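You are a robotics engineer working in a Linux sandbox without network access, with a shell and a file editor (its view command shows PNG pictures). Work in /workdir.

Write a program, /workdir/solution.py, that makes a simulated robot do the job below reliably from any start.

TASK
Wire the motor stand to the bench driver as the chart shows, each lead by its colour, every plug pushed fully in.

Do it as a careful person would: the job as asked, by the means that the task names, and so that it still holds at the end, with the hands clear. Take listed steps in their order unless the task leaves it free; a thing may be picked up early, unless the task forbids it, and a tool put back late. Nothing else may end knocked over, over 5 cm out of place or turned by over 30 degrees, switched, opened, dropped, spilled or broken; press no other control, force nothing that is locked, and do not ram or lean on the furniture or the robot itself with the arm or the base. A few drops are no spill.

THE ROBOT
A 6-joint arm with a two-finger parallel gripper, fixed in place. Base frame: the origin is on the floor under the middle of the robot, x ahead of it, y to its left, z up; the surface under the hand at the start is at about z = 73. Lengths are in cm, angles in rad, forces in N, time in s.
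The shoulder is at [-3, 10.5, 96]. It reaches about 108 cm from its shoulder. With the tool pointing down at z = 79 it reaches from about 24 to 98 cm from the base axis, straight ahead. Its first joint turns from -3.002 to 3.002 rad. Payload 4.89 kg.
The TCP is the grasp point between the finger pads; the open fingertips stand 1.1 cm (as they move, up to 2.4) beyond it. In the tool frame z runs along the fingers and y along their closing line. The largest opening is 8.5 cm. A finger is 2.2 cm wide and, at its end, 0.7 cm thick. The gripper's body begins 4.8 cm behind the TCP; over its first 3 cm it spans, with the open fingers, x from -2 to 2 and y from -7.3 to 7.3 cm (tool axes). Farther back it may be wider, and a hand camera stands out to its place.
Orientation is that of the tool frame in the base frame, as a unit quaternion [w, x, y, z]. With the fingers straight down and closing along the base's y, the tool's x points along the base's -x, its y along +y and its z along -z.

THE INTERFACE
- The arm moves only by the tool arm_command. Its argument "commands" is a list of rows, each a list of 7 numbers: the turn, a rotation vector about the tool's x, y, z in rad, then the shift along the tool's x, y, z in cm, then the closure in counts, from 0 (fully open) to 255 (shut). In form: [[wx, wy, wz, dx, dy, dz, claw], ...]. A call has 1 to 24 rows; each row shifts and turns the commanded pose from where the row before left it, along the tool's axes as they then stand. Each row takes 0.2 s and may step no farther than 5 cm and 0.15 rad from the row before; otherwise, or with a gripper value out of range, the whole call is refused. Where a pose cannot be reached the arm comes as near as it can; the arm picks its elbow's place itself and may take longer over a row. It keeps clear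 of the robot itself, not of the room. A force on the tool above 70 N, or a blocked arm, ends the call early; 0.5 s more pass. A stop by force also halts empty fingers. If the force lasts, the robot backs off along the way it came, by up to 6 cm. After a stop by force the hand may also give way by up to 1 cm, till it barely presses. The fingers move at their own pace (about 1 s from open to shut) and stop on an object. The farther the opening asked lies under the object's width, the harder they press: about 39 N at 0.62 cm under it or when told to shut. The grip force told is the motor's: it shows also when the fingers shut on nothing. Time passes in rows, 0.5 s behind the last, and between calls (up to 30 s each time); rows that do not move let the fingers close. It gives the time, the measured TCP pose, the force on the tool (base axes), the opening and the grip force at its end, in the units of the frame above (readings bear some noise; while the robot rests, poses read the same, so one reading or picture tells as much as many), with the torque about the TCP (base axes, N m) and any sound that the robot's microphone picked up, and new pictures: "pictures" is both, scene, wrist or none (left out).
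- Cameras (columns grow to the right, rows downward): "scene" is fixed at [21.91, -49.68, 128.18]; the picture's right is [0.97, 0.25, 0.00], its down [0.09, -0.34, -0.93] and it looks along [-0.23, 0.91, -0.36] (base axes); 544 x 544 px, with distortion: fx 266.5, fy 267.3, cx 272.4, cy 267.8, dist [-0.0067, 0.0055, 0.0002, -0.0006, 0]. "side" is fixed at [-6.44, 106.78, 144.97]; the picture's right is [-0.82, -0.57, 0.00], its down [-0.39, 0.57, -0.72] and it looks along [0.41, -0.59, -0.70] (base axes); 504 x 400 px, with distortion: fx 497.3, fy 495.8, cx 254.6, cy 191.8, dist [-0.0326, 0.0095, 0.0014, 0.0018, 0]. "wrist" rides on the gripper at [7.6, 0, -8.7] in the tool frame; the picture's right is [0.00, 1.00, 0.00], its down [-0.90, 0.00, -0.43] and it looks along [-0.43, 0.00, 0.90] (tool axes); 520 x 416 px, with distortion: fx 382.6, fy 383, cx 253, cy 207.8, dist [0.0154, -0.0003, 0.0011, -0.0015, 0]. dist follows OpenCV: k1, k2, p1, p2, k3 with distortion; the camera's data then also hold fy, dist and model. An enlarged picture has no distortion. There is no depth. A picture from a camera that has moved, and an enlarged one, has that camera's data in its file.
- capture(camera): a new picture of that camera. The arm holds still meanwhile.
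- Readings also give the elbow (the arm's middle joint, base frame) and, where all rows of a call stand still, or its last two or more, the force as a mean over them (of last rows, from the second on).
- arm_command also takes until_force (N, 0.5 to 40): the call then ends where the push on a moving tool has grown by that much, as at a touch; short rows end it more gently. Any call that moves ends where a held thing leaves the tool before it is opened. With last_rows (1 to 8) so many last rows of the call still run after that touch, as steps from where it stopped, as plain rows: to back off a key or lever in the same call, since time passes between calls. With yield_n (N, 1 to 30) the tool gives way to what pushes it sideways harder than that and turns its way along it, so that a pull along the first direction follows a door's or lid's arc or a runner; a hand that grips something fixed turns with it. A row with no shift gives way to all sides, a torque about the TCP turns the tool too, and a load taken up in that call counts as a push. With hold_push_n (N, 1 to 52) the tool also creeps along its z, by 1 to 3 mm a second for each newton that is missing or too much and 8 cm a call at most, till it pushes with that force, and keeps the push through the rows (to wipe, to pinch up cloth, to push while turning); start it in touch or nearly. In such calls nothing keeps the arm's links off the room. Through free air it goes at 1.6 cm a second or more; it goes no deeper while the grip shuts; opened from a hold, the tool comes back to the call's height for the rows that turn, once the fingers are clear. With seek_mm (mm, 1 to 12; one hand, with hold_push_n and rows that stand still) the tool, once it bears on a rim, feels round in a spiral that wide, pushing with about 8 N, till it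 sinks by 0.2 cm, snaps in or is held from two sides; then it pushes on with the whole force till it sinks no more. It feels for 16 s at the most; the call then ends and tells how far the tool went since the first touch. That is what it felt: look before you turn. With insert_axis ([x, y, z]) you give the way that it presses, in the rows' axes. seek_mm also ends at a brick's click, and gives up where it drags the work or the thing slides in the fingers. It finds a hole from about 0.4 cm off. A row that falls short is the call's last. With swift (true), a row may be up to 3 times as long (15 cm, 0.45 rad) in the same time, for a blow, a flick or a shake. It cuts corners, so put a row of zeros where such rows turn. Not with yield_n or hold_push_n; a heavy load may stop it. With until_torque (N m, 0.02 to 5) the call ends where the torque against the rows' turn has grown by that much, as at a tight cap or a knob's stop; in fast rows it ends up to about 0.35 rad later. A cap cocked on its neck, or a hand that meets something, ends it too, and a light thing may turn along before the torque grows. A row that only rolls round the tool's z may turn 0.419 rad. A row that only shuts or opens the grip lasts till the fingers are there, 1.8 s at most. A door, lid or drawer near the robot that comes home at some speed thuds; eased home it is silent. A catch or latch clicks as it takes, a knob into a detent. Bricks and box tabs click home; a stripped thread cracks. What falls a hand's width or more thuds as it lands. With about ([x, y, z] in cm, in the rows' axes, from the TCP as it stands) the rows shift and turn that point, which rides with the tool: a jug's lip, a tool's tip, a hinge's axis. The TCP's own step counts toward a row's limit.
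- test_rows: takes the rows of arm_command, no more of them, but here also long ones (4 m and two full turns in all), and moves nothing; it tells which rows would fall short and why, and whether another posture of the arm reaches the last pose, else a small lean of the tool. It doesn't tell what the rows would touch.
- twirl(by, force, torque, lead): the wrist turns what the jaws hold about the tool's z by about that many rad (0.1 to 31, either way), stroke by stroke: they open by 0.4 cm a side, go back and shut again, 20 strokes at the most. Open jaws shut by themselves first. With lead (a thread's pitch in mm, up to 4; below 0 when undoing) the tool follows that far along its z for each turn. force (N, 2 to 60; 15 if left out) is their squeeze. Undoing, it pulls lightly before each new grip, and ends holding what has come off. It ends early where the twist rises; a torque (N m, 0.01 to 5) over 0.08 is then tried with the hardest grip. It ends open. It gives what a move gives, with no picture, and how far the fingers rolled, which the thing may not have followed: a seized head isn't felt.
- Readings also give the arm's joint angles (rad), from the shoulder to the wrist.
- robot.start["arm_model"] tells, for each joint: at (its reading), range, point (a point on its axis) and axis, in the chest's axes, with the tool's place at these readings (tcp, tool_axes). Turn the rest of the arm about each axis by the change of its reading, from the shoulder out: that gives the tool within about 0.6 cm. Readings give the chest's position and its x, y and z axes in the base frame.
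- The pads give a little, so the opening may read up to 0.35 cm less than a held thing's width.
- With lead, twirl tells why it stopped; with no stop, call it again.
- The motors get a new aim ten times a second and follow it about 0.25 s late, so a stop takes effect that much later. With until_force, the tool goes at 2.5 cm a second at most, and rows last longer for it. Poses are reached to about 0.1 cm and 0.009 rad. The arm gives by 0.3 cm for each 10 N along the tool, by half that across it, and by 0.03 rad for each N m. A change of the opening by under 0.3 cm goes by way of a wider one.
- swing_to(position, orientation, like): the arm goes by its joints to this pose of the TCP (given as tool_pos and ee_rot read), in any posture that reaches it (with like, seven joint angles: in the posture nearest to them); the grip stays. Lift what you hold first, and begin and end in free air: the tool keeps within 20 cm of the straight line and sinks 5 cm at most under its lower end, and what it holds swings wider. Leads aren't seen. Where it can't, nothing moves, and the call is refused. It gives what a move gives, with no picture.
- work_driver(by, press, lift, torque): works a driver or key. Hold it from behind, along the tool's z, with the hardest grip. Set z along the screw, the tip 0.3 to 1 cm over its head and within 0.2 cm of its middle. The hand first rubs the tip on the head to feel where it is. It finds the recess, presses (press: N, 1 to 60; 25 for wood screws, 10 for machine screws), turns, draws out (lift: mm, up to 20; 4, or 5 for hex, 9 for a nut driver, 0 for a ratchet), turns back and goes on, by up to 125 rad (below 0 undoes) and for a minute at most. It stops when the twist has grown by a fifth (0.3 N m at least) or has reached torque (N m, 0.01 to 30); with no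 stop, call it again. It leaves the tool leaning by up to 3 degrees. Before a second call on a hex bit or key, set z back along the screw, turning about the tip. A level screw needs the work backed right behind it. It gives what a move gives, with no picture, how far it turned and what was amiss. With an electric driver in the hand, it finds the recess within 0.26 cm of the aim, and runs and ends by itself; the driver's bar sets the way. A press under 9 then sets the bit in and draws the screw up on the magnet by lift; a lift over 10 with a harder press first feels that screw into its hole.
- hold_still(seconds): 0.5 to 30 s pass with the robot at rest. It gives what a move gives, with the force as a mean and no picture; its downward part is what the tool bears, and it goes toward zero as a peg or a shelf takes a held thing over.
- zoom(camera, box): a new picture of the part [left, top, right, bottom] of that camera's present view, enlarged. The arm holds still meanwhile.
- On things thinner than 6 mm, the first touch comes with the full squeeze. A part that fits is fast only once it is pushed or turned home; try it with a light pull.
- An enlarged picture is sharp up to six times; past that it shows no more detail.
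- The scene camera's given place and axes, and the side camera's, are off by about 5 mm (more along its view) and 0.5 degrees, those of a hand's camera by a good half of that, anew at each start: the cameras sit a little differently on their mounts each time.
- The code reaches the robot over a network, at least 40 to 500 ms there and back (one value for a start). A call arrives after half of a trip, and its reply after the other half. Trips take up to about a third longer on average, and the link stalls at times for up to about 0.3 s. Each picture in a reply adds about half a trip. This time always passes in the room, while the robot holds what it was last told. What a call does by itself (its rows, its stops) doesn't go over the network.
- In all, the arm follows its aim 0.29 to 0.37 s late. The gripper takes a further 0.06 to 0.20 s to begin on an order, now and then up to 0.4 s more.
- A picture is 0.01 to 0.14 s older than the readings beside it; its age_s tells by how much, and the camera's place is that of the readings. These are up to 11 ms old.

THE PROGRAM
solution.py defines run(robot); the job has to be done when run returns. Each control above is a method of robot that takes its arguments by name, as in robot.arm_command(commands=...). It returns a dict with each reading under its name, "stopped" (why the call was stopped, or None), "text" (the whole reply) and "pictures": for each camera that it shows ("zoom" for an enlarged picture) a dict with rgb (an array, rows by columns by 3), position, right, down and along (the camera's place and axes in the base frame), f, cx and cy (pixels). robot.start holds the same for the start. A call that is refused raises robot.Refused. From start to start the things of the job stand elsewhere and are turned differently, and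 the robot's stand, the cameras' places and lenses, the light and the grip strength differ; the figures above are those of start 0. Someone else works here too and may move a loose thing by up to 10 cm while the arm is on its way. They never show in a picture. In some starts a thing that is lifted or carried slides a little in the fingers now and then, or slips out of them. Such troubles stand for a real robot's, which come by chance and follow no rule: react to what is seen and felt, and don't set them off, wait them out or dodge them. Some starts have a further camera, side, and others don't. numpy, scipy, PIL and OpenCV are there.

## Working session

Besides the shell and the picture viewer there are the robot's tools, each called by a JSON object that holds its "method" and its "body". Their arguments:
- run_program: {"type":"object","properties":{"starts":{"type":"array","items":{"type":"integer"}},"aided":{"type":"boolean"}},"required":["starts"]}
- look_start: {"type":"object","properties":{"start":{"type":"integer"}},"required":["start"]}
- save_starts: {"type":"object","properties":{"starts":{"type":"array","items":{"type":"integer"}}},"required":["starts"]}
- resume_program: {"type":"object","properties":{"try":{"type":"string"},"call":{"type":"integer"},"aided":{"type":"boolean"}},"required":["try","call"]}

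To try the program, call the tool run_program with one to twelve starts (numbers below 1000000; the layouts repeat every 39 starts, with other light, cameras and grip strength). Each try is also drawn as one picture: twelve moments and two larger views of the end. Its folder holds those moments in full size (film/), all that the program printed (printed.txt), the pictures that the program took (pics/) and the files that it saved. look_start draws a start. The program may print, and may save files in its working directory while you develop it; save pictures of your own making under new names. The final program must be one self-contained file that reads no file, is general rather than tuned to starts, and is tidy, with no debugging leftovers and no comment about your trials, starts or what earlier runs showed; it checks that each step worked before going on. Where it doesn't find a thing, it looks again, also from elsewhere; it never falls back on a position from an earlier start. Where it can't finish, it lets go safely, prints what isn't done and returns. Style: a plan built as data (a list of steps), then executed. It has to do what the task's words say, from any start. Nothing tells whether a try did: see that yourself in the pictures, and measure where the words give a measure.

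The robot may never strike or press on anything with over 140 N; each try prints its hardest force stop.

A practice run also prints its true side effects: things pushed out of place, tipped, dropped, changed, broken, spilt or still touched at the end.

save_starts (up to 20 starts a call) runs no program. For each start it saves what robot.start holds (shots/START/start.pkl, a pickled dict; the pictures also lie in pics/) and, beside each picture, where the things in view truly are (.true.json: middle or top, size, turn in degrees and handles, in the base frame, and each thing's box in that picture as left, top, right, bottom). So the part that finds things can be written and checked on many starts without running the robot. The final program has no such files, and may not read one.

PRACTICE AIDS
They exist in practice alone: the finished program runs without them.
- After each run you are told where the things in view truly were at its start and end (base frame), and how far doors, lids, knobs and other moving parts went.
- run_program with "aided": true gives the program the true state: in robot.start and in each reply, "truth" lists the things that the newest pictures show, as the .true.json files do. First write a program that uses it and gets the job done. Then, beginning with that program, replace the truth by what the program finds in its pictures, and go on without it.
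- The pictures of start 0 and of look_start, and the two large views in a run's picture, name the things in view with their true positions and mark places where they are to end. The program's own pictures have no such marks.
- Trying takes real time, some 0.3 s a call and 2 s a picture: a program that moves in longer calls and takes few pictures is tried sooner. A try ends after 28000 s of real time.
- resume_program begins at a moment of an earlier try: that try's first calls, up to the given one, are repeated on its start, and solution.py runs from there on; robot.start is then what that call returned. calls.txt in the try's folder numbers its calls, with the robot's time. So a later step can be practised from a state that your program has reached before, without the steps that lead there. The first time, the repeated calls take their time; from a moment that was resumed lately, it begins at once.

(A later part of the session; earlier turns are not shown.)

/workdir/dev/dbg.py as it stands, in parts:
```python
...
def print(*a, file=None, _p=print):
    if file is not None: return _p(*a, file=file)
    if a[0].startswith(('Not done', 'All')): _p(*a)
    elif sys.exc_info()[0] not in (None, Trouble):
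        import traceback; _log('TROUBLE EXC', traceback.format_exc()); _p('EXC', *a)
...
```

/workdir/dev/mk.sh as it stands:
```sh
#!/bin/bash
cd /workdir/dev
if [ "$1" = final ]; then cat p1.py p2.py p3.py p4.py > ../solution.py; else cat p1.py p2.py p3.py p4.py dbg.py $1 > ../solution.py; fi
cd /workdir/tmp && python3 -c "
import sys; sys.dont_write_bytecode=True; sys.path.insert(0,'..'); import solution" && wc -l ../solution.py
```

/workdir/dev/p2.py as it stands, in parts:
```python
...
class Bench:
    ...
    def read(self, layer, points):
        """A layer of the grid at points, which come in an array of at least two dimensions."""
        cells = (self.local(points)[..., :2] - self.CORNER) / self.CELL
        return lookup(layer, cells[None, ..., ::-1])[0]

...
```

```bash
cd /workdir/dev; sed -n 300,600p p4.py
```

```text
        bench = self.bench
        places = bench.places[::5, ::5].reshape(-1, 3)
        pivot, distances = plug.behind(16), np.linalg.norm(places - plug.behind(GRIP_BEHIND), axis=1)
        merit = (self.comfort(plug.colour)[::5, ::5].ravel() - 0.2 * distances - 100 * (distances < 2.5)
                 - 0.3 * np.abs(np.linalg.norm(places - pivot, axis=1) - 14))
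        for socket in self.filled_sockets(plug.colour):
            merit -= 100 * (np.linalg.norm(places - socket.place + PLUG_TAIL * heading(socket.yaw), axis=1) > TETHER)
        rests = (self.resting(grasp.pose, places[k], bearing(places[k] - pivot)) for k in np.argsort(-merit)[:1000])
        rest = next((pose for pose in rests if pose is not None), None)
        if rest is None:
            raise Trouble(f"there is no room for the {plug.colour} plug")
        self.take(grasp)
        self.lift(3)
        self.put_down(rest)

    def laying_way(self, colour, held):
        """The poses that lift a whole lead by one plug, and lay it down where both plugs lie clear."""
        bench, hand = self.bench, self.hand
        comfort, from_lumps = self.comfort(colour), bench.distance_to(self.overview.lumps(colour))
        places = bench.places[::10, ::10][comfort[::10, ::10] > 0]
        yaws, merits = np.arange(0, 2 * np.pi, 0.1), []
        for yaw in yaws:
            line = places[:, None] - np.outer(np.linspace(0, LAID_SPAN, 19), heading(yaw))
            merits.append(bench.read(comfort, line[:, [0, -1]]).sum(axis=1)
                          + 2 * np.minimum(bench.read(from_lumps, line).min(axis=1), 2.5)
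                          - 0.5 * abs(wrap(yaw - held.yaw)) - 0.05 * np.linalg.norm(places - held.position, axis=1))
        for j, k in zip(*np.unravel_index(np.argsort(-np.ravel(merits))[:8000], np.shape(merits))):
            yaw, along = yaws[j], heading(yaws[j])
            landing = places[k] - LAID_SPAN * along
            way = [replace(held, position=landing + out * along + up * UP, yaw=yaw) for out, up in LAYING_WAY]
            if not hand.reaches(way[0], ARM_REACH + LAYING_SLACK):
                continue
            rest = self.resting(held, places[k], yaw)
            if rest is not None and self.grasp_at(landing, yaw + np.pi) is not None:
                return [hand.unwound(hand.drawn_in(pose))[0] for pose in way] + [rest]
        raise Trouble(f"there is no room for the {colour} lead")

    def lay(self, way):
        self.lift(4)
        bend = self.hand.pose.towards(way[0], 0.3)
        self.carry(*self.route(self.hand.drawn_in(bend.shifted((self.bench.z + 26 - bend.position[2]) * UP))), *way[:-1])
        self.put_down(way[-1])

    def take(self, grasp):
        self.overview = None
        self.seize(grasp)
        self.put_back_at = grasp.pose

    def lay_anew(self, colour, free):
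        """Lays a lead down anew, by a free plug or else by its seated one."""
        if free:
            _, grasp = self.examine(free[0])
            way = self.laying_way(colour, grasp.pose)
            self.take(grasp)
        elif self.filled_sockets(colour):
            socket = self.filled_sockets(colour)[0]
            way = self.laying_way(colour, Pose(socket.place + (FINGERTIP - SOCKET_HEIGHT) * UP, socket.yaw))
            self.unplug(socket, way[-1])
        else:
            self.failures.clear()
            raise Trouble(f"neither plug of the {colour} lead can be gripped")
        self.lay(way)
        self.failures.clear()

    def unplug(self, socket, rest):
        hand, self.overview = self.hand, None
        self.seize_seated(socket, 0.0)
        if not hand.travel(hand.pose.shifted(-3.5 * heading(socket.yaw)), step=0.3, until_force=PUSH):
            raise Trouble(f"the plug in {socket} does not come out")
        del self.bench.seated[socket]
        self.put_back_at = rest

    def lies_well(self, plug, next_colour):
        """Tells whether the hand reaches a plug, and the first leads to be wired will not come to lie on it."""
        to_be_buried = not self.bench.seated and plug.colour != next_colour and self.bench.beyond_loops(plug.front) < 1
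        return not to_be_buried and self.plug_grasp(plug) is not None

    def lay_out(self, next_colour, attempt):
        """Lays anew a loose lead that has a plug out of sight or badly placed; tells if none has."""
        loose = [colour for colour in COLOURS if not self.filled_sockets(colour)]
        for colour in sorted(loose, key=lambda colour: len(self.loose_plugs(colour, attempt))):
            free = self.free_plugs(colour, attempt)
            if free and sum(self.lies_well(plug, next_colour) for plug in self.loose_plugs(colour, attempt)) < 2:
                self.lay_anew(colour, free)
                return False
        return True

    # ---- plugging in

    def held(self, colour, front, pitch):
        """The held plug's front and pitch in the tool frame; if unclear, it is viewed before another background."""
        hand = self.hand
        for _ in range(3):
            pose = hand.pose
            guess = Plug(colour, hand.position + hand.axes @ front, pose.yaw, pitch + pose.lean)
            plug = fit_plug([hand.look(around(guess, 1.6))], guess, (0.2, 0.06, 0.15, 0.02, 0.05), hidden=(-2.8, -0.1))
            if plug.score > 0.35 and 1.0 < hand.width < 1.4:
                return (plug.front - hand.position) @ hand.axes, plug.pitch - pose.lean
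            self.carry(hand.drawn_in(pose.shifted(1.5 * UP - 4.5 * heading(pose.yaw))))
        raise Trouble(f"the {colour} plug is not seen between the fingers")

    def seat_pose(self, front, pitch, socket):
        """The pose at which a held plug is home; front is its place in the tool frame."""
        for lean in (-pitch, 0.05 - pitch, 0.1 - pitch):
            for roll in (0, 0.06, 0.12, 0.18):
                pose = Pose.placing(front, socket.place, socket.yaw, lean, roll)
                if self.hand.reaches(pose) and self.room(pose, SHUT, socket) > 0.1:
                    return pose
        raise Trouble("the plug sits badly in the fingers")

    def push_home(self, socket):
        """Pushes the held plug in, and lets go of it while still bearing on it lightly."""
        hand, inward = self.hand, heading(socket.yaw)
        hand.travel(hand.pose.shifted(3.4 * inward), step=0.16, until_force=PUSH)
        hand.travel(hand.pose.shifted(0.25 * inward))
        self.let_go()

    def insert(self, plug, socket):
        """Carries the plug that was just gripped to its socket, and pushes it home."""
        hand, inward, pin = self.hand, heading(socket.yaw), PIN_LENGTH[plug.colour]
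        front = (plug.front - hand.position) @ hand.axes * [1, 0, 1]
        pitch = plug.pitch - hand.pose.lean
        self.lift(CARRY)
        gate = hand.drawn_in(self.seat_pose(front, pitch, socket).shifted(3.0 * UP - (pin + 2.0) * inward))
        # The way leads over the other leads, so that the cable comes down on them and does not sweep them along.
        over = hand.drawn_in(gate.shifted(ARCH * UP - 1.5 * inward))
        bend = hand.pose.towards(hand.unwound(over)[0], 0.3)
        self.carry(*self.route(hand.drawn_in(bend.shifted((over.position[2] - bend.position[2]) * UP))), over, gate)
        for seek in (3, 6):
            front, pitch = self.held(plug.colour, front, pitch)
            home = self.seat_pose(front, pitch, socket)
            ready = home.shifted(-(pin + 0.35) * inward)
            if hand.travel(gate, ready.shifted(-0.6 * inward), ready, step=1.0, until_force=SNAG):
                hand.settle(ready, 0.1)
                axis = (inward @ hand.axes).tolist()
                hand.command([np.zeros(6)] * 3, hold_push_n=18, seek_mm=seek, insert_axis=axis)
                if (home.position - hand.position) @ inward < pin - 0.6:
                    self.bench.seated[socket] = plug.colour
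                    return self.push_home(socket)
            hand.travel(hand.pose.shifted(-2.0 * inward), step=0.5)
            self.carry(gate)
        raise Trouble(f"the {plug.colour} plug does not go into {socket}")

    def gap(self, socket):
        """How far a plug stands out from its socket, or None if it is not seen there from any side."""
        guess = Plug(self.wiring[socket], socket.place - 0.2 * heading(socket.yaw), socket.yaw)
        for turn, slant in SOCKET_VIEWS:
            pose = Pose.viewing(guess.behind(1), 22, socket.yaw + turn, slant, 0.25)
            view = self.look_from(pose, around(guess, 2.5))
            plug = fit_plug([view], guess, (0.4, 0.05, 0.02, 0.02, 0.02), hidden=(0.01, 2))
            body = grid(np.linspace(-2.5, -0.5, 11), spread(0.3, 0.1), [0.3])[:, :, 0] @ frame(plug.yaw).T
            colour = self.bench.colours(view)[0][..., COLOURS.index(plug.colour)]
            if view.sample(colour, plug.front + body).mean() > 0.4 and plug.score > 0.25:
                return (socket.place - plug.front) @ heading(socket.yaw)
        return None

    def make_fast(self, socket):
        """Checks that a plug is fully in, and pushes it home if it is not."""
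        for allowed in SEATED_GAPS:
            gap = self.gap(socket)
            if gap is None:
                del self.bench.seated[socket]
                raise Trouble(f"{socket} is empty")
            # What most plugs read is taken as the error of the measure.
            self.gaps[socket] = gap
            if gap - min(np.median(list(self.gaps.values())), 0.02) < allowed:
                return
            self.seize_seated(socket, gap)
            self.push_home(socket)
        raise Trouble(f"the plug in {socket} is not fully in")

    def first_end(self, plugs, sockets):
        """The plug and socket to begin with: those that leave the lead's other end in the better place."""
        plugs = sorted(plugs, key=lambda plug: self.bench.local(plug.front)[1])
        others = [dragged(other, socket) for other, socket in zip(plugs[::-1], sockets)]
        places = np.array([other.behind(GRIP_BEHIND) for other in others])
        merits = self.bench.read(self.comfort(plugs[0].colour), places)
        first = np.argmax(merits - [10 * (self.plug_grasp(other) is None) for other in others])
        return plugs[first], sockets[first]

    def wire(self, colour, attempt):
        """Plugs in one end of a lead, or else brings an end into the open; tells whether both are in."""
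        sockets = self.open_sockets(colour)
        if not sockets:
            return True
        free = self.free_plugs(colour, attempt)
        if len(free) < len(sockets):
            self.lay_anew(colour, free)
            return False
        plug, socket = self.first_end(free, sockets)
        plug, grasp = self.examine(plug)
        if not grasp.true:
            self.set_aside(plug, grasp)
            return False
        self.take(grasp)
        self.insert(plug, socket)
        self.failures.clear()
        self.make_fast(socket)
        return not self.open_sockets(colour)

    def inspect(self, attempt):
        """Looks at every plug once more."""
        for socket in sorted(self.bench.seated, key=lambda socket: socket.place[1]):
            self.make_fast(socket)
        return True

    def withdraw(self, attempt):
        self.go(self.hand.drawn_in(Pose(self.bench.at(-18, -10, 30), self.bench.yaw)))
        return True

    def recover(self):
        """Puts down what the hand holds, and lifts the hand clear."""
        hand, self.overview = self.hand, None
        if self.bench is None:
            return
        if self.put_back_at is not None and hand.width > 0.7:
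            try:
                self.put_down(self.put_back_at)
            except Trouble:
                down = (self.bench.z + FINGERTIP + 0.2 - hand.position[2]) * UP
                hand.travel(hand.pose.shifted(down), step=0.4, until_force=TOUCH)
        self.let_go()


# ---------------------------------------------------------------- the plan

# What ends an attempt: a check that fails, or a picture that a search can make nothing of.
MISHAPS = (Trouble, ArithmeticError, LookupError, ValueError, cv2.error)


@dataclass(frozen=True)
class Step:
    """An action is called with its arguments and the number of the attempt, till it says that it is done."""
    title: str
    action: Callable
    arguments: tuple = ()
    attempts: int = 3
    needed: bool = True


def looking_plan(job):
    return [Step("find the sockets", job.find_sockets),
            Step("read the chart", job.read_wiring, attempts=5),
            Step("map the bench", job.map_bench)]


def wiring_plan(job):
    """The leads go in from the inner sockets outward, so that none has to wind round another."""
    ends = {colour: [socket for socket, wanted in job.wiring.items() if wanted == colour] for colour in COLOURS}
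    order = sorted(COLOURS, key=lambda colour: np.linalg.norm(ends[colour][0].place - ends[colour][1].place).round())
    plan = []
    for colour in order:
        plan += [Step("bring the loose plugs into the open", job.lay_out, (colour,), 5, needed=False),
                 Step(f"wire {ends[colour][0]} to {ends[colour][1]} with the {colour} lead", job.wire, (colour,), 9)]
    return plan + [Step("check that every plug is fully in", job.inspect, attempts=8)]


def execute(job, plan):
    """Works off the steps; gives the needed ones that did not work out."""
    undone = []
    for step in plan:
        for attempt in range(step.attempts):
            try:
                if step.action(*step.arguments, attempt):
                    break
            except MISHAPS as mishap:
                print(f"{step.title}: {mishap}")
                with suppress(Trouble):
                    job.recover()
        else:
            undone.append(step)
    return [step for step in undone if step.needed]


def run(robot):
    job = Job(robot)
    for step in looking_plan(job):
        if execute(job, [step]):
            print(f"Not done: could not {step.title}; nothing is wired.")
            return
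    for _ in range(ROUNDS):
        undone = execute(job, wiring_plan(job))
        missing = [socket for socket in job.wiring if socket not in job.bench.seated]
        if not missing:
            break
    undone += execute(job, [Step("take the hand clear", job.withdraw)])
    for step in undone:
        print(f"Not done: {step.title}")
    for socket in missing:
        print(f"Not done: the {job.wiring[socket]} plug is not in {socket}")
    if not undone and not missing:
        print("All plugs are in.")
```

```bash
cd /workdir/dev; cat dbg.py; cat x_held.py; cat ../tmp/ev.py
```

```text
# ================= debugging (not part of the final program)
import pickle as _pk, time as _tm, sys
np.set_printoptions(precision=2, suppress=True, linewidth=170)
_S = dict(n=0, truth=[], clock=0, t0=_tm.time(), job=None)
_logf = open('log.txt', 'w')
def _log(*a):
    print(f"[{_S['clock']:.0f}|{_tm.time()-_S['t0']:.0f}]", *a, file=_logf); _logf.flush()
def _save(name, I):
    _S['n'] += 1; cv2.imwrite(f"d{_S['n']:03d}_{name}.jpg", I); return _S['n']
def _wrap(cls, name):
    def deco(f):
        old = getattr(cls, name) if cls else globals()[name]
        g = lambda *a, **k: f(old, *a, **k)
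        setattr(cls, name, g) if cls else globals().__setitem__(name, g)
    return deco
@_wrap(Hand, 'note')
def _(old, s, r):
    _S['clock'] = r['clock']; old(s, r)
    ex = [l for l in r['text'].split('\n') if l.startswith('heard')]
    if r['stopped'] or ex: _log('   stop', s.position, 'F', s.force, 'w', s.width, (r['stopped'] or '')[:110], ex)
    return r
class _Rob:
    def __init__(s, r): s.r = r; s.start = r.start; s.Refused = r.Refused
    def __getattr__(s, n):
        def f(**k):
            o = getattr(s.r, n)(**k)
            if n in ('zoom', 'capture') and 'truth' in o: _S['truth'] = o['truth']
            return o
        return f
def _err(p):
    T = [t for t in _S['truth'] if t['name'] == p.colour + ' plug']
    if not T: return ''
    t = min(T, key=lambda t: np.linalg.norm(t['centre'] - p.behind(0.7)))
    return 'truth-est', (t['centre'] - p.behind(0.7)) @ frame(p.yaw), 'tilt', t.get('tilt')
def _drawfit(v, plug, pin=(0, 0)):
    I = v.rgb[..., ::-1].astype(np.uint8).copy()
    pts = plug_contour(v, plug, pin)[0]
    for p in v.project(plug.front + pts @ frame(plug.yaw, plug.pitch).T): cv2.circle(I, tuple(p.round().astype(int).tolist()), 1, (0, 0, 255), -1)
    return I
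@_wrap(None, 'fit_plug')
def _(old, views, guess, doubt, hidden=(0, 0)):
    with_pin = hidden; p = old(views, guess, doubt, hidden)
    n = _save('fit', np.hstack([_drawfit(v, p, with_pin) for v in views]))
    if hidden[0] < 0: _dump(f'held{n:03d}', views=[_pack(v) for v in views], guess=astuple(guess))
    _log(f'  fit#{n}', p.colour, 'moved', (p.front - guess.front) @ frame(guess.yaw), 'z %.2f yaw %.2f pitch %.2f score %.2f' % (p.front[2] - _S['job'].bench.z, p.yaw, p.pitch, p.score), *_err(p))
    return p
def _draw(ov, plugs=()):
    pal = np.array([[255, 255, 255], [0, 200, 0], [0, 220, 255], [255, 80, 0]], np.float32)
    I = np.where(ov.seen[..., None], np.where(ov.bench.top[..., None], 60, 30), 0) + ov.anything[..., None] * np.array([0, 0, 90])
    L = ov.layers[..., :4] * ov.bench.top[..., None]; I = I * (1 - L.max(2, keepdims=True)) + L @ pal
    I = np.clip(I, 0, 255).astype(np.uint8).copy()
    c = lambda p: tuple(((ov.bench.local(p)[:2] - Bench.CORNER) / 0.1)[::-1].round().astype(int).tolist())
    for p, txt, col in plugs:
        cv2.arrowedLine(I, c(p.behind(3)), c(p.behind(-1.6)), (255, 0, 255), 1, tipLength=0.3)
        cv2.putText(I, txt, tuple(np.add(c(p.front), (-30, -14)).tolist()), 0, 0.5, col, 1)
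    return I[60:440, 70:920]
@_wrap(Job, 'survey')
def _(old, s, *a):
    _S['views'] = old(s, *a); return _S['views']
def _map(s, ov, marks, name='map'):
    I = _draw(ov, marks)
    V = np.hstack([v.rgb[..., ::-1].astype(np.uint8) for v in sorted(_S['views'], key=lambda v: v.position[1])])
    V = cv2.resize(V, (I.shape[1], V.shape[0] * I.shape[1] // V.shape[1]), interpolation=cv2.INTER_AREA)
    return _save(name, np.vstack([V, I]))
def _marks(s):
    ov, M, T = s.overview, [], []
    for c in COLOURS:
        for p in ov.plugs(c)[:len(s.open_sockets(c))]:
            g = s.plug_grasp(p, ov); t = f'{p.score:.2f}' + ('G' if s.plug_grasp(p) is None else 'X' if g is None else ('' if g.true else 'o') + 'n' * (g.opening < ASTRIDE) + 'h' * int(g.depth < 0.13))
            M.append((p, t, (255, 255, 0))); T.append(f'{c[:4]}{s.bench.local(p.front)[:2].round().astype(int).tolist()}{t[4:]}')
    return M, ' '.join(T).replace(', ', ',')
@_wrap(Job, 'free_plugs')
def _(old, s, colour, attempt):
    P = old(s, colour, attempt)
    if _S.get('ov') is not s.overview:
        _S['ov'] = s.overview; M, T = _marks(s); n = _map(s, s.overview, M); _dump(f'map{n:03d}', views=[_pack(v) for v in _S['views']]); _log(f'map#{n}', T)
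    return P
@_wrap(Job, 'laying_way')
def _(old, s, c, held):
    t = _tm.time(); w = old(s, c, held); L = s.bench.local
    _log('RELAY', c, 'from', L(held.position)[:2].round(), 'landing', L(w[0].position - 2 * heading(w[0].yaw))[:2].round(), 'rest', L(w[-1].position)[:2].round(), '%.1fs' % (_tm.time() - t)); return w
@_wrap(Job, 'set_aside')
def _(old, s, p, g):
    _log('ASIDE', p.colour, s.bench.local(p.behind(2))[:2].round()); old(s, p, g); _log('  put at', s.bench.local(s.hand.position)[:2].round())
@_wrap(Job, 'unplug')
def _(old, s, k, r):
    _log('UNPLUG', str(k)); old(s, k, r)
@_wrap(None, 'calibrate')
def _(old, *a):
    r = old(*a); _log('cal', r[0][:3], r[0][3:] * 100, [b.middle for b in r[1]], round(r[2], 3)); return r
@_wrap(Job, 'seize')
def _(old, s, g):
    try: old(s, g)
    finally: _log('  seize', s.hand.position - g.pose.position, 'z %.2f lean %.2f roll %.2f yaw %.2f open %.2f width %.2f' % (s.hand.position[2], g.pose.lean, g.pose.roll, g.pose.yaw, g.opening, s.hand.width))
@_wrap(Job, 'push_home')
def _(old, s, *a):
    p = s.hand.position; old(s, *a); _log('  pressed', (s.hand.position - p)[:2])
@_wrap(Job, 'gap')
def _(old, s, k):
    g = old(s, k); _log('  gap', str(k), g and round(g, 2)); return g
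@_wrap(Trouble, '__init__')
def _(old, s, *a):
    old(s, *a); _log('TROUBLE', *a)
@_wrap(Job, '__init__')
def _(old, s, r):
    _S['job'] = s; old(s, _Rob(r))
def _pack(v):
    d = dict(v.__dict__); d['rgb'] = v.rgb.astype(np.uint8); d['truth'] = _S['truth']; return d
def _state(b):
    return dict(boxes=[(x.name, x.middle, x.yaw) for x in b.boxes], top=np.packbits(b.top), seated={(s.box, s.name): c for s, c in b.seated.items()})
def _dump(name, **k):
    import gzip; _pk.dump(dict(k, bench=_state(_S['job'].bench)), gzip.open(name + '.pkz', 'wb', 1))
_said = []
def print(*a, file=None, _p=print):
    if file is not None: return _p(*a, file=file)
    if a[0].startswith(('Not done', 'All')): _p(*a)
    elif sys.exc_info()[0] not in (None, Trouble):
        import traceback; _log('TROUBLE EXC', traceback.format_exc()); _p('EXC', *a)
class _Enough(BaseException): pass
@_wrap(Hand, 'call')
def _(old, s, c, **k):
    if _S['clock'] > 1500: raise _Enough()
    return old(s, c, **k)
@_wrap(None, 'run')
def _(old, r):
    try: old(r); import resource; _log('end; peak MB', resource.getrusage(0).ru_maxrss >> 10)
    except _Enough: print('Not done: cut off by the debug limit')
_cnt = [0]
@_wrap(None, 'fit_plug')
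def _(old, views, guess, doubt, hidden=(0, 0)):
    p = old(views, guess, doubt, hidden)
    if hidden[0] < 0:
        _cnt[0] += 1
        if _cnt[0] % 3: return replace(p, score=0.0)
    return p
@_wrap(Job, 'wire')
def _(old, s, colour, attempt):
    if colour == 'yellow': raise _Enough()
    return old(s, colour, attempt)
import sys,glob,re,itertools
for f in sorted(glob.glob(f'/workdir/runs/{sys.argv[1]}/log.txt')):
    out=[]
    for l in open(f):
        t=l[1:l.find('|')]; b=l[l.find(']')+1:].strip()
        if b.startswith('gap'):
            g=b.split()
            if g[-1]=='None' or float(g[-1])>0.06: out.append(f'gap {g[1][0]}{g[2]} {g[-1]}')
        elif 'snap' in b: out.append('S')
        elif 'pop' in b: out.append(f'{t}POP')
        elif b.startswith(('RELAY','ASIDE','UNPLUG','TROUBLE','PINCH')): out.append(t+' '+re.sub(r'\s+',' ',b).replace('TROUBLE','!').replace('. ',' ').replace('.]',']').replace('[ ','[').replace('the ','')[:62])
        elif b.startswith('map#') and len(sys.argv)>2: out.append(b)
    s='; '.join(k+(f' x{n}' if (n:=len(list(g)))>1 else '') for k,g in itertools.groupby(out))
    print(f.split('/')[-2],s[:int(sys.argv[2]) if len(sys.argv)>2 else 1300],'\n')
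```

```bash
cd /workdir/runs; for d in 028_start270 028_start269 028_start271; do echo == $d; grep -E "fit#|TROUBLE|stop|gap|map#" $d/log.txt | cut -c1-230 | head -60; done
```

```text
== 028_start270
[30|23] map#1 grey[4,-29] grey[-8,9]h gree[1,-22]G gree[-4,16] yell[-2,8]G yell[-6,-33] blue[-22,20] blue[-19,-21]
[42|29]   fit#2 green moved [ 0.02 -0.02 -0.16] z 0.54 yaw 1.32 pitch -0.01 score 0.71 truth-est [0.02 0.01 0.06] tilt 90
[105|83]    stop [38.72 84.53 75.78] F [ 0.69 -0.66  3.19] w 1.19 stopped in row 13: the force on the tool changed by as much as was asked; the commanded pose now lies on the r []
[119|91] map#3 grey[-2,-26]h grey[-13,-4]h gree[-15,19] gree[-16,-22] yell[-2,8]G yell[-6,-33] blue[-22,20] blue[-19,-21]oh
[129|96]   fit#4 yellow moved [-0.03  0.02 -0.07] z 0.63 yaw -1.61 pitch -0.00 score 0.74 truth-est [ 0.01  0.01 -0.02] tilt 90
[138|100]    stop [49.04 37.54 75.42] F [-0.09  0.05  2.52] w 2.15 stopped in row 13: the force on the tool changed by as much as was asked; the commanded pose now lies on the r []
[188|142]    stop [43.44 83.26 75.44] F [-1.4  -0.69  2.05] w 1.17 stopped in row 13: the force on the tool changed by as much as was asked; the commanded pose now lies on the r []
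[201|150] map#5 grey[-2,-21] grey[-13,-4]h gree[-16,19] gree[-16,-22] yell[-8,-24]h yell[-11,17] blue[-22,20] blue[-19,-21]h
[210|155]   fit#6 grey moved [ 0.04  0.   -0.1 ] z 0.60 yaw 0.83 pitch -0.01 score 0.41 truth-est [-0.06 -0.01  0.  ] tilt 90
[235|180]   fit#7 grey moved [-0.25 -0.   -0.18] z 6.83 yaw 0.00 pitch -0.03 score 0.35 truth-est [0.04 0.03 0.56] tilt 103
[238|185]   fit#8 grey moved [-0.16 -0.   -0.23] z 8.11 yaw 0.00 pitch -0.06 score 0.35 truth-est [-0.04 -0.01  0.66] tilt 103
[242|189]   fit#9 grey moved [-0.28  0.   -0.11] z 9.74 yaw -0.01 pitch -0.01 score 0.38 truth-est [0.09 0.04 0.46] tilt 103
[271|220]   fit#10 grey moved [ 0.21 -0.01 -0.18] z 6.57 yaw -0.01 pitch -0.10 score 0.40 truth-est [-0.12  0.03  0.57] tilt 103
[274|223]   fit#11 grey moved [ 0.1   0.02 -0.1 ] z 8.25 yaw 0.00 pitch -0.04 score 0.32 truth-est [-0.   -0.02  0.63] tilt 103
[278|227]   fit#12 grey moved [ 0.1   0.01 -0.04] z 9.84 yaw 0.00 pitch -0.06 score 0.37 truth-est [0.02 0.   0.52] tilt 103
[310|253] TROUBLE the grey plug does not go into driver ANGLE
[333|270] map#13 grey[-2,-20] grey[-13,-4] gree[-16,-13] gree[-15,14] yell[-8,-24]h yell[-11,17]o blue[-22,20] blue[-22,-21]h
[342|276]   fit#14 grey moved [ 0.02  0.01 -0.07] z 0.63 yaw 0.65 pitch -0.01 score 0.41 truth-est [-0.06 -0.05 -0.02] tilt 90
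[350|278]    stop [40.34 62.81 75.4 ] F [ 1.01 -0.41  2.29] w 2.13 stopped in row 13: the force on the tool changed by as much as was asked; the commanded pose now lies on the r []
[367|298]   fit#15 grey moved [ 0.12  0.01 -0.1 ] z 6.60 yaw 0.00 pitch 0.03 score 0.45 truth-est [-0.23  0.03  0.13] tilt 91
[370|304]   fit#16 grey moved [ 0.05  0.01 -0.02] z 8.42 yaw -0.00 pitch 0.02 score 0.39 truth-est [-0.13  0.    0.01] tilt 91
[374|308]   fit#17 grey moved [0.03 0.01 0.01] z 9.76 yaw 0.00 pitch 0.02 score 0.54 truth-est [-0.13  0.01 -0.03] tilt 91
[388|325]    stop [52.65 70.05 78.92] F [-6.22 -0.5   1.71] w 1.2 stopped in row 3: it sank and bears again, or is held from two sides; the commanded pose is now the measured o ['heard: snap']
[390|328]    stop [52.71 70.04 78.86] F [-1.7  0.5 -0.6] w 1.2 stopped in row 9: the force on the tool changed by as much as was asked; the commanded pose now lies on the ro []
[398|332]   fit#18 grey moved [0.25 0.02 0.  ] z 4.00 yaw -0.01 pitch -0.01 score 0.38 truth-est [-0.12 -0.01  0.  ] tilt 89
[398|332]   gap driver ANGLE -0.05
[407|338] map#19 grey[-2,-21]o gree[-17,-14]h gree[-15,14] yell[-8,-24] yell[-11,17]o blue[-22,20] blue[-22,-21]
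[416|345]   fit#20 grey moved [-0.13  0.02  0.07] z 0.77 yaw -0.69 pitch -0.01 score 0.41 truth-est [-0.02 -0.01 -0.17] tilt 90
[436|360]    stop [50.27 43.18 75.7 ] F [-0.95  1.32  1.45] w 1.25 stopped in row 14: the force on the tool changed by as much as was asked; the commanded pose now lies on the r []
[450|369] map#21 grey[-2,-28] gree[-16,-15]h gree[-15,14] yell[-11,17]o yell[-8,-24]h blue[-22,20] blue[-22,-21]
[458|374]   fit#22 grey moved [ 0.03  0.   -0.08] z 0.62 yaw -0.97 pitch 0.01 score 0.41 truth-est [-0.17 -0.01 -0.  ] tilt 90
[466|377]    stop [51.22 42.33 75.4 ] F [-0.9  0.1  0.9] w 2.15 stopped in row 12: the force on the tool changed by as much as was asked; the commanded pose now lies on the r []
[487|401]   fit#23 grey moved [ 0.07  0.01 -0.07] z 6.96 yaw -0.01 pitch 0.02 score 0.41 truth-est [-0.19 -0.01  0.06] tilt 90
[490|406]   fit#24 grey moved [ 0.14  0.01 -0.14] z 8.38 yaw -0.00 pitch 0.02 score 0.39 truth-est [-0.25 -0.06  0.14] tilt 90
[494|411]   fit#25 grey moved [ 0.06  0.01 -0.05] z 10.13 yaw 0.00 pitch 0.02 score 0.50 truth-est [-0.15 -0.04  0.09] tilt 89
[508|426]    stop [52.79 62.78 78.99] F [-6.36 -0.83  0.51] w 1.21 stopped in row 3: it sank and bears again, or is held from two sides; the commanded pose is now the measured o ['heard: snap']
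[510|428]    stop [52.86 62.78 78.95] F [-2.2  0.6 -0.9] w 1.21 stopped in row 9: the force on the tool changed by as much as was asked; the commanded pose now lies on the ro []
[518|434]   fit#26 grey moved [0.25 0.02 0.  ] z 4.01 yaw 0.00 pitch -0.01 score 0.37 truth-est [-0.12 -0.03 -0.  ] tilt 89
[518|434]   gap stand ANGLE -0.05
[526|440] map#27 gree[-16,13] gree[-16,-16] yell[-8,-24] yell[-11,17]o blue[-22,20] blue[-22,-21]
[539|447]   fit#28 green moved [ 0.01  0.02 -0.15] z 0.55 yaw -3.07 pitch -0.00 score 0.70 truth-est [0.03 0.02 0.06] tilt 90
[546|450]    stop [40.95 81.87 75.42] F [-0.68 -1.07  2.93] w 2.18 stopped in row 13: the force on the tool changed by as much as was asked; the commanded pose now lies on the r []
[564|475]   fit#29 green moved [ 0.12  0.01 -0.07] z 7.08 yaw 0.01 pitch 0.03 score 0.67 truth-est [-0.13 -0.01  0.15] tilt 90
[568|479]   fit#30 green moved [ 0.09  0.01 -0.04] z 8.57 yaw 0.01 pitch 0.02 score 0.68 truth-est [-0.09 -0.01  0.16] tilt 90
[571|485]   fit#31 green moved [ 0.07  0.01 -0.02] z 10.02 yaw 0.00 pitch 0.02 score 0.70 truth-est [-0.07 -0.02  0.1 ] tilt 90
[584|500]    stop [52.74 73.54 78.96] F [-5.57 -0.25  0.11] w 1.2 stopped in row 3: it sank and bears again, or is held from two sides; the commanded pose is now the measured o ['heard: snap']
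[586|502]    stop [52.82 73.51 78.92] F [-2.6  1.9 -0.4] w 1.2 stopped in row 9: the force on the tool changed by as much as was asked; the commanded pose now lies on the ro []
[594|507]   fit#32 green moved [0.25 0.04 0.  ] z 4.00 yaw -0.01 pitch -0.00 score 0.79 truth-est [-0.02 -0.03  0.  ] tilt 89
[594|507]   gap driver W -0.05
[602|513] map#33 gree[-17,-16] yell[-8,-24] yell[-11,17] blue[-22,20] blue[-22,-21]
[612|518]   fit#34 green moved [-0.04 -0.02 -0.02] z 0.68 yaw -1.77 pitch -0.03 score 0.71 truth-est [ 0.1   0.01 -0.09] tilt 89
[638|544]   fit#35 green moved [ 0.12  0.   -0.11] z 6.90 yaw -0.00 pitch 0.04 score 0.68 truth-est [-0.07  0.03  0.13] tilt 91
[642|550]   fit#36 green moved [ 0.12  0.   -0.12] z 8.27 yaw 0.00 pitch 0.04 score 0.67 truth-est [-0.12  0.02  0.06] tilt 91
[645|554]   fit#37 green moved [ 0.12  0.   -0.1 ] z 9.75 yaw 0.00 pitch 0.04 score 0.70 truth-est [-0.05  0.01  0.09] tilt 91
[658|569]    stop [52.71 59.24 78.96] F [-5.09  0.48  0.08] w 1.22 stopped in row 3: it sank and bears again, or is held from two sides; the commanded pose is now the measured o ['heard: snap']
[661|571]    stop [52.8  59.26 78.83] F [-1.4 -0.2  1.1] w 1.22 stopped in row 8: the force on the tool changed by as much as was asked; the commanded pose now lies on the ro []
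[668|576]   fit#38 green moved [0.25 0.03 0.  ] z 4.00 yaw 0.00 pitch 0.00 score 0.80 truth-est [-0.02 -0.05  0.01] tilt 89
[668|576]   gap stand A -0.05
[677|583] map#39 yell[-8,-24] yell[-11,17] blue[-22,20] blue[-22,-21]
== 028_start269
[32|21] map#1 grey[-13,-17]h grey[-13,24] gree[2,-31] gree[-5,10]G yell[-13,-31] yell[-16,10] blue[-5,-35] blue[-9,6]
[42|26]   fit#2 green moved [ 0.02  0.01 -0.07] z 0.63 yaw -1.39 pitch -0.02 score 0.71 truth-est [-0.08 -0.01 -0.13] tilt 90
[50|28]    stop [46.28 29.61 75.42] F [-0.24  0.1   0.85] w 2.13 stopped in row 13: the force on the tool changed by as much as was asked; the commanded pose now lies on the r []
[107|72]    stop [26.78 37.2  75.44] F [-1.2  -1.45  4.28] w 1.21 stopped in row 13: the force on the tool changed by as much as was asked; the commanded pose now lies on the r []
[121|80] map#3 grey[-13,24] grey[-13,-17]h gree[-18,-23] gree[-10,17] yell[-13,-31] yell[-16,10] blue[-5,-35] blue[-9,6]
[131|85]   fit#4 blue moved [ 0.06  0.   -0.21] z 0.49 yaw -1.48 pitch 0.01 score 0.68 truth-est [-0.04 -0.03  0.03] tilt 90
[198|135]    stop [35.69 40.21 75.43] F [-0.85 -1.25  3.4 ] w 1.19 stopped in row 13: the force on the tool changed by as much as was asked; the commanded pose now lies on the r []
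[212|144] map#5 grey[-13,-17]h grey[-13,24] gree[-18,-23] gree[-10,17] yell[-13,-31] yell[-16,10] blue[-9,-20] blue[-16,20]
[222|150]   fit#6 grey moved [ 0.03 -0.   -0.11] z 0.59 yaw -1.58 pitch 0.00 score 0.47 truth-est [-0.21 -0.   -0.08] tilt 90
[249|170]   fit#7 grey moved [-0.01 -0.03 -0.06] z 7.01 yaw -0.00 pitch 0.02 score 0.42 truth-est [-0.18  0.05  0.01] tilt 90
[252|173]   fit#8 grey moved [ 0.04 -0.01 -0.1 ] z 8.43 yaw -0.01 pitch 0.03 score 0.41 truth-est [-0.21  0.04  0.  ] tilt 90
[256|177]   fit#9 grey moved [-0.07 -0.01  0.01] z 10.00 yaw -0.00 pitch 0.02 score 0.50 truth-est [-0.1  -0.02 -0.07] tilt 90
[268|187]    stop [42.91 52.74 79.44] F [-6.57 -0.37  0.95] w 1.19 stopped in row 3: it sank and bears again, or is held from two sides; the commanded pose is now the measured o ['heard: snap']
[270|189]    stop [43.06 52.78 79.41] F [-1.   0.3 -0.2] w 1.19 stopped in row 10: the force on the tool changed by as much as was asked; the commanded pose now lies on the r []
[278|193]   fit#10 grey moved [ 0.27 -0.    0.  ] z 4.00 yaw 0.00 pitch -0.01 score 0.41 truth-est [-0.17 -0.02 -0.09] tilt 89
[278|193]   gap stand ANGLE -0.07
[287|199] map#11 grey[-13,21]X gree[-10,17]h gree[-18,-23] yell[-13,-31] yell[-16,10]h blue[-9,-20] blue[-16,20]X
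[306|206]    stop [39.22 52.83 78.82] F [-0.17 -0.08 -0.09] w 1.21  ['heard: pop']
[353|246]    stop [40.82 33.15 75.44] F [-0.52  0.03  1.87] w 1.21 stopped in row 13: the force on the tool changed by as much as was asked; the commanded pose now lies on the r []
[367|254] map#12 grey[-4,-27] grey[-8,14]h gree[-18,-23] gree[-10,17]h yell[-13,-31] yell[-16,10] blue[-9,-20] blue[-14,20]
[376|259]   fit#13 grey moved [ 0.1   0.01 -0.23] z 0.47 yaw 1.52 pitch -0.00 score 0.41 truth-est [-0.18 -0.04  0.05] tilt 90
[402|278]   fit#14 grey moved [ 0.06 -0.   -0.03] z 6.91 yaw 0.00 pitch 0.02 score 0.43 truth-est [-0.24  0.    0.12] tilt 90
[405|281]   fit#15 grey moved [ 0.04 -0.    0.  ] z 8.52 yaw -0.00 pitch 0.02 score 0.38 truth-est [-0.27 -0.02  0.01] tilt 90
[408|285]   fit#16 grey moved [ 0.07 -0.   -0.01] z 10.06 yaw 0.00 pitch 0.02 score 0.50 truth-est [-0.25  0.06  0.07] tilt 90
[420|300]    stop [42.81 60.02 79.47] F [-5.66 -0.07  1.07] w 1.19 stopped in row 3: it sank and bears again, or is held from two sides; the commanded pose is now the measured o ['heard: snap']
[423|303]    stop [43.07 60.02 79.36] F [-1.2  0.4 -2.5] w 1.19 stopped in row 9: the force on the tool changed by as much as was asked; the commanded pose now lies on the ro []
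[430|310]   fit#17 grey moved [0.24 0.01 0.01] z 4.01 yaw 0.00 pitch -0.01 score 0.43 truth-est [-0.14  0.01 -0.1 ] tilt 90
[430|310]   gap driver ANGLE -0.04
[439|317] map#18 grey[-4,-23] gree[-18,-23] gree[-10,17]h yell[-13,-31] yell[-16,10] blue[-14,20] blue[-9,-20]h
[448|323]   fit#19 grey moved [-0.02  0.01 -0.07] z 0.63 yaw -0.81 pitch -0.19 score 0.39 truth-est [-0.15  0.02 -0.04] tilt 79
[474|347]   fit#20 grey moved [-0.07 -0.01 -0.3 ] z 6.51 yaw 0.00 pitch -0.11 score 0.38 truth-est [-0.05 -0.01  0.13] tilt 90
[477|351]   fit#21 grey moved [ 0.07 -0.01 -0.08] z 8.26 yaw 0.00 pitch 0.02 score 0.63 truth-est [-0.2  -0.04 -0.04] tilt 90
[480|356]   fit#22 grey moved [-0.05 -0.   -0.3 ] z 9.52 yaw 0.01 pitch -0.11 score 0.40 truth-est [-0.07  0.04  0.11] tilt 90
[495|372]    stop [41.88 52.75 78.22] F [-7.75  0.15  0.35] w 1.2 stopped in row 3: it sank and bears again, or is held from two sides; the commanded pose is now the measured o []
[499|376]    stop [42.97 52.76 78.16] F [-2.3  3.3  1. ] w 1.2 stopped in row 15: the force on the tool changed by as much as was asked; the commanded pose now lies on the r ['heard: snap']
[506|381]   fit#23 grey moved [0.29 0.02 0.  ] z 4.00 yaw -0.00 pitch -0.01 score 0.41 truth-est [-0.18 -0.05 -0.09] tilt 91
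[506|381]   gap stand ANGLE -0.09
[515|386] map#24 gree[-18,-23] gree[-10,17]h yell[-13,-31] yell[-16,10] blue[-9,-20] blue[-14,20]
[524|391]   fit#25 green moved [ 0.03 -0.   -0.13] z 0.57 yaw 1.25 pitch -0.03 score 0.71 truth-est [-0.01 -0.02 -0.07] tilt 90
[548|423]   fit#26 green moved [ 0.11 -0.    0.16] z 7.14 yaw 0.00 pitch 0.16 score 0.65 truth-est [-0.14  0.02  0.19] tilt 99
[551|428]   fit#27 green moved [ 0.1  -0.01  0.19] z 8.69 yaw 0.00 pitch 0.14 score 0.64 truth-est [-0.19  0.03  0.12] tilt 99
[555|431]   fit#28 green moved [ 0.22 -0.01  0.08] z 10.11 yaw 0.01 pitch 0.15 score 0.66 truth-est [-0.31  0.06  0.21] tilt 99
[571|451]    stop [42.87 63.52 79.37] F [-8.67 -0.3   0.35] w 1.19 stopped in row 3: it sank and bears again, or is held from two sides; the commanded pose is now the measured o []
[573|453]    stop [42.88 63.52 79.36] F [-0.2  0.1 -1.4] w 1.19 stopped in row 8: the force on the tool changed by as much as was asked; the commanded pose now lies on the ro []
[580|459]   fit#29 green moved [ 0.05  0.02 -0.  ] z 4.00 yaw -0.00 pitch 0.01 score 0.81 truth-est [-0.05  0.   -0.08] tilt 89
[580|459]   gap driver W 0.15
[594|468]    stop [43.13 63.54 78.79] F [-0.4 -0.9 -0.3] w 1.2 stopped in row 13: the force on the tool changed by as much as was asked; the commanded pose now lies on the r ['heard: snap']
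[600|473]   fit#30 green moved [ 0.3   0.02 -0.  ] z 4.00 yaw -0.00 pitch -0.00 score 0.82 truth-est [-0.1   0.   -0.08] tilt 90
[600|473]   gap driver W -0.1
[609|479] map#31 gree[-18,-18] yell[-13,-31] yell[-16,10]h blue[-9,-20] blue[-12,20]
[619|486]   fit#32 green moved [ 0.01 -0.02 -0.1 ] z 0.60 yaw -1.67 pitch -0.01 score 0.73 truth-est [-0.1  -0.02 -0.09] tilt 90
[625|489]    stop [26.93 42.22 75.41] F [ 0.15 -0.02  1.31] w 2.22 stopped in row 12: the force on the tool changed by as much as was asked; the commanded pose now lies on the r []
[643|517]   fit#33 green moved [ 0.07 -0.02 -0.14] z 6.87 yaw -0.01 pitch 0.02 score 0.69 truth-est [-0.1   0.01  0.06] tilt 90
[647|521]   fit#34 green moved [ 0.06 -0.01 -0.12] z 8.46 yaw -0.01 pitch 0.02 score 0.69 truth-est [-0.14  0.03  0.07] tilt 90
[650|525]   fit#35 green moved [ 0.04 -0.02 -0.1 ] z 10.02 yaw -0.01 pitch 0.02 score 0.72 truth-est [-0.06  0.04  0.01] tilt 90
[672|550]    stop [42.78 49.17 78.87] F [-6.74  1.03  0.48] w 1.18 stopped in row 3: it sank and bears again, or is held from two sides; the commanded pose is now the measured o ['heard: snap']
[674|553]    stop [42.93 49.15 78.8 ] F [-1.3  0.2 -2.8] w 1.18 stopped in row 8: the force on the tool changed by as much as was asked; the commanded pose now lies on the ro []
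[682|558]   fit#36 green moved [0.29 0.02 0.  ] z 4.00 yaw 0.00 pitch 0.00 score 0.82 truth-est [-0.09 -0.04 -0.08] tilt 90
[682|558]   gap stand A -0.09
[691|565] map#37 yell[-13,-31] yell[-16,10] blue[-9,-20] blue[-12,20]
== 028_start271
[32|22] map#1 grey[-10,-21] grey[-12,20] gree[-6,-26] gree[-4,15]G yell[-14,-22] yell[-15,19] blue[-21,-29] blue[-20,12]
[43|28]   fit#2 green moved [ 0.03 -0.03 -0.11] z 0.59 yaw -1.61 pitch -0.01 score 0.71 truth-est [-0.05 -0.01 -0.03] tilt 90
[51|30]    stop [39.17 33.84 75.42] F [-0.59 -0.82  2.51] w 2.14 stopped in row 13: the force on the tool changed by as much as was asked; the commanded pose now lies on the r []
[107|72]    stop [43.66 33.38 75.62] F [1.  0.  1.5] w 1.19 stopped in row 12: the force on the tool changed by as much as was asked; the commanded pose now lies on the r []
[122|79] map#3 grey[-10,-21] grey[-12,20] gree[-1,-27] gree[-8,13] yell[-14,-22] yell[-15,19] blue[-21,-29] blue[-20,12]
[132|85]   fit#4 grey moved [ 0.06  0.03 -0.13] z 0.57 yaw 1.63 pitch 0.01 score 0.39 truth-est [-0.06  0.02  0.  ] tilt 90
[160|104]   fit#5 grey moved [ 0.06  0.   -0.06] z 6.93 yaw 0.01 pitch 0.00 score 0.37 truth-est [-0.11  0.02  0.04] tilt 90
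[163|107]   fit#6 grey moved [ 0.03  0.   -0.02] z 8.53 yaw 0.01 pitch 0.01 score 0.41 truth-est [-0.14 -0.02  0.04] tilt 90
[167|111]   fit#7 grey moved [ 0.07  0.   -0.06] z 9.94 yaw 0.01 pitch -0.00 score 0.46 truth-est [-0.16 -0.03  0.03] tilt 89
[185|125]    stop [42.81 59.98 78.92] F [-6.69  0.23 -0.39] w 1.2 stopped in row 3: it sank and bears again, or is held from two sides; the commanded pose is now the measured o ['heard: snap']
[187|127]    stop [42.84 59.97 78.93] F [-1.4  1.2 -0.9] w 1.2 stopped in row 8: the force on the tool changed by as much as was asked; the commanded pose now lies on the ro []
[195|133]   fit#8 grey moved [0.23 0.02 0.  ] z 3.99 yaw 0.01 pitch -0.02 score 0.40 truth-est [-0.07  0.   -0.03] tilt 89
[195|133]   gap driver ANGLE -0.03
[204|141] map#9 grey[-9,-21] gree[-1,-27] gree[-8,13] yell[-15,19] yell[-14,-22] blue[-20,12] blue[-21,-29]
[215|147]   fit#10 grey moved [ 0.06  0.01 -0.13] z 0.57 yaw -1.02 pitch 0.01 score 0.39 truth-est [-0.08  0.06  0.01] tilt 90
[222|149]    stop [34.3  39.22 75.4 ] F [1.1 0.2 0.9] w 2.11 stopped in row 11: the force on the tool changed by as much as was asked; the commanded pose now lies on the r []
[240|164]   fit#11 grey moved [ 0.04 -0.01 -0.03] z 6.74 yaw 0.00 pitch 0.03 score 0.46 truth-est [-0.12 -0.01  0.05] tilt 91
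[244|167]   fit#12 grey moved [-0.03 -0.01  0.03] z 8.26 yaw 0.01 pitch 0.02 score 0.39 truth-est [-0.1  -0.05  0.03] tilt 91
[248|170]   fit#13 grey moved [ 0.04 -0.   -0.02] z 9.83 yaw 0.01 pitch 0.04 score 0.48 truth-est [-0.15 -0.    0.07] tilt 91
[261|181]    stop [42.88 52.77 78.97] F [-5.74 -0.06  0.95] w 1.21 stopped in row 3: it sank and bears again, or is held from two sides; the commanded pose is now the measured o ['heard: snap']
[264|182]    stop [42.9  52.77 78.97] F [-2.5 -0.2 -0.9] w 1.21 stopped in row 8: the force on the tool changed by as much as was asked; the commanded pose now lies on the ro []
[271|186]   fit#14 grey moved [ 0.25 -0.    0.01] z 4.03 yaw 0.01 pitch -0.02 score 0.40 truth-est [-0.09  0.07 -0.07] tilt 89
[271|186]   gap stand ANGLE -0.05
[281|193] map#15 gree[-1,-27] gree[-8,13] yell[-15,19] yell[-14,-22] blue[-20,12] blue[-21,-29]
[291|198]   fit#16 green moved [ 0.01 -0.02 -0.17] z 0.53 yaw -1.37 pitch -0.06 score 0.70 truth-est [0.01 0.02 0.  ] tilt 87
[300|201]    stop [43.48 33.35 75.41] F [-0.51 -0.11  1.86] w 2.13 stopped in row 13: the force on the tool changed by as much as was asked; the commanded pose now lies on the r []
[320|218]   fit#17 green moved [ 0.16 -0.01 -0.08] z 6.91 yaw 0.00 pitch 0.03 score 0.65 truth-est [-0.09 -0.01  0.18] tilt 91
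[323|222]   fit#18 green moved [ 0.16 -0.   -0.08] z 8.39 yaw 0.01 pitch 0.03 score 0.67 truth-est [-0.14 -0.01  0.21] tilt 91
[327|226]   fit#19 green moved [ 0.16 -0.   -0.07] z 9.81 yaw 0.01 pitch 0.04 score 0.68 truth-est [-0.16  0.    0.19] tilt 91
[338|235]    stop [42.19 49.26 78.93] F [-5.72  0.13 -0.83] w 1.18 stopped in row 3: it sank and bears again, or is held from two sides; the commanded pose is now the measured o []
[341|237]    stop [42.68 49.25 78.78] F [-0.3  0.9 -2.2] w 1.18 stopped in row 10: the force on the tool changed by as much as was asked; the commanded pose now lies on the r ['heard: snap']
[349|241]   fit#20 green moved [ 0.23  0.01 -0.  ] z 4.02 yaw 0.00 pitch 0.00 score 0.79 truth-est [ 0.01  0.05 -0.04] tilt 89
[349|241]   gap stand A -0.03
[359|246] map#21 gree[-6,12] yell[-15,19] yell[-14,-22] blue[-21,-29] blue[-20,12]
[367|251]   fit#22 green moved [ 0.03 -0.01 -0.13] z 0.57 yaw 0.86 pitch -0.02 score 0.71 truth-est [ 0.04 -0.05 -0.01] tilt 90
[392|272]   fit#23 green moved [ 0.12  0.   -0.11] z 6.81 yaw 0.01 pitch 0.04 score 0.66 truth-est [-0.04  0.    0.09] tilt 91
[395|276]   fit#24 green moved [ 0.08  0.   -0.07] z 8.37 yaw 0.01 pitch 0.03 score 0.69 truth-est [-0.04  0.    0.12] tilt 91
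[399|280]   fit#25 green moved [ 0.09  0.   -0.07] z 9.94 yaw 0.01 pitch 0.03 score 0.70 truth-est [-0.06  0.    0.05] tilt 91
[413|298]    stop [42.7  63.52 78.95] F [-5.74  0.57  0.72] w 1.22 stopped in row 3: it sank and bears again, or is held from two sides; the commanded pose is now the measured o ['heard: snap']
[416|301]    stop [42.75 63.54 78.91] F [-1.1 -0.2 -1.1] w 1.22 stopped in row 9: the force on the tool changed by as much as was asked; the commanded pose now lies on the ro []
[423|306]   fit#26 green moved [0.25 0.01 0.  ] z 3.98 yaw -0.00 pitch 0.00 score 0.79 truth-est [ 0.02  0.01 -0.01] tilt 89
[423|306]   gap driver W -0.05
[433|314] map#27 yell[-14,-22] yell[-15,19] blue[-21,-29] blue[-20,12]
```

```bash
cd /workdir/dev; mkdir -p bak28; cp p1.py p2.py p3.py p4.py dbg.py bak28/; ./mk.sh final; cd /workdir; python3 - <<'E'
import ast,re,collections
src=open('solution.py').read()
t=ast.parse(src)
names=collections.Counter()
for n in ast.walk(t):
    if isinstance(n,ast.Name) and isinstance(n.ctx,ast.Load): names[n.id]+=1
    if isinstance(n,ast.Attribute) and isinstance(n.ctx,ast.Load): names[n.attr]+=1
defs=[]
for n in ast.walk(t):
    if isinstance(n,(ast.FunctionDef,ast.ClassDef)): defs.append(n.name)
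    if isinstance(n,ast.Name) and isinstance(n.ctx,ast.Store): defs.append(n.id)
    if isinstance(n,ast.Attribute) and isinstance(n.ctx,ast.Store): defs.append(n.attr)
    if isinstance(n,(ast.Import,ast.ImportFrom)): defs+= [a.asname or a.name for a in n.names]
print('unused',sorted({d for d in defs if not names[d]}))
# unused params/locals per function
for f in ast.walk(t):
    if isinstance(f,ast.FunctionDef):
        loads={n.id for n in ast.walk(f) if isinstance(n,ast.Name) and isinstance(n.ctx,ast.Load)}
        st={n.id for n in ast.walk(f) if isinstance(n,ast.Name) and isinstance(n.ctx,ast.Store)}|{a.arg for a in f.args.args}
        u=st-loads-{'_','self'}
        if u: print(f.name,u)
L=src.split('\n')
print('max len',max(map(len,L)), 'over 120:',[(i+1,len(l)) for i,l in enumerate(L) if len(l)>120])
print([l for l in L if re.search(r'\b(start \d|trial run|debug|TODO|open\(|truth|earlier)\b',l)])
E
python3 -m pyflakes solution.py 2>&1 | head
```

```text
1416 ../solution.py
unused ['_', '__init__', '__str__', 'force', 'run']
map_bench {'attempt'}
inspect {'attempt'}
withdraw {'attempt'}
max len 127 over 120: [(410, 124), (437, 121), (529, 124), (677, 121), (695, 124), (780, 127), (945, 125), (1165, 121)]
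[]
python3.13: No module named pyflakes
```

```bash
cd /workdir; for n in 410 437 529 677 695 780 945 1165; do sed -n "${n}p" solution.py; done; cat dev/ed.py
```

```text
    ground = np.array([np.median(tint[..., k][broad[..., k] if broad[..., k].sum() > 300 else on_bench]) for k in range(2)])
    return np.dstack([leads, anything, ramp(shade / (cv2.morphologyEx(shade, cv2.MORPH_CLOSE, disc(6)) + 1), 0.85, 0.7)])
        _, parts = cv2.connectedComponents(cv2.morphologyEx(bare.astype(np.uint8), cv2.MORPH_OPEN, disc(8)), connectivity=4)
        trials = np.vstack([best, best[random.integers(len(best), size=count)] + scale * random.normal(size=(count, 5))])
    ring = np.array([(side, t) for side in (-1, 1) for t in along] + [(t, side) for side in (-1, 1) for t in along[2:-2:2]])
                rows.append(np.append(Rotation.from_matrix(axes.T @ pose.axes).as_rotvec(), (pose.position - position) @ axes))
            views.append(self.look_from(Pose.viewing(bench.at(0, 0, SOCKET_HEIGHT), distance, bench.yaw + yaw, slant, lead)))
        self.carry(*self.route(self.hand.drawn_in(bend.shifted((self.bench.z + 26 - bend.position[2]) * UP))), *way[:-1])
def sub(f, a, b):
    s=open(f).read(); assert s.count(a)==1,(f,a,s.count(a)); open(f,'w').write(s.replace(a,b))
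def between(f, a, b, new):
    s=open(f).read(); i=s.index(a); j=s.index(b,i); open(f,'w').write(s[:i]+new+s[j:])
```

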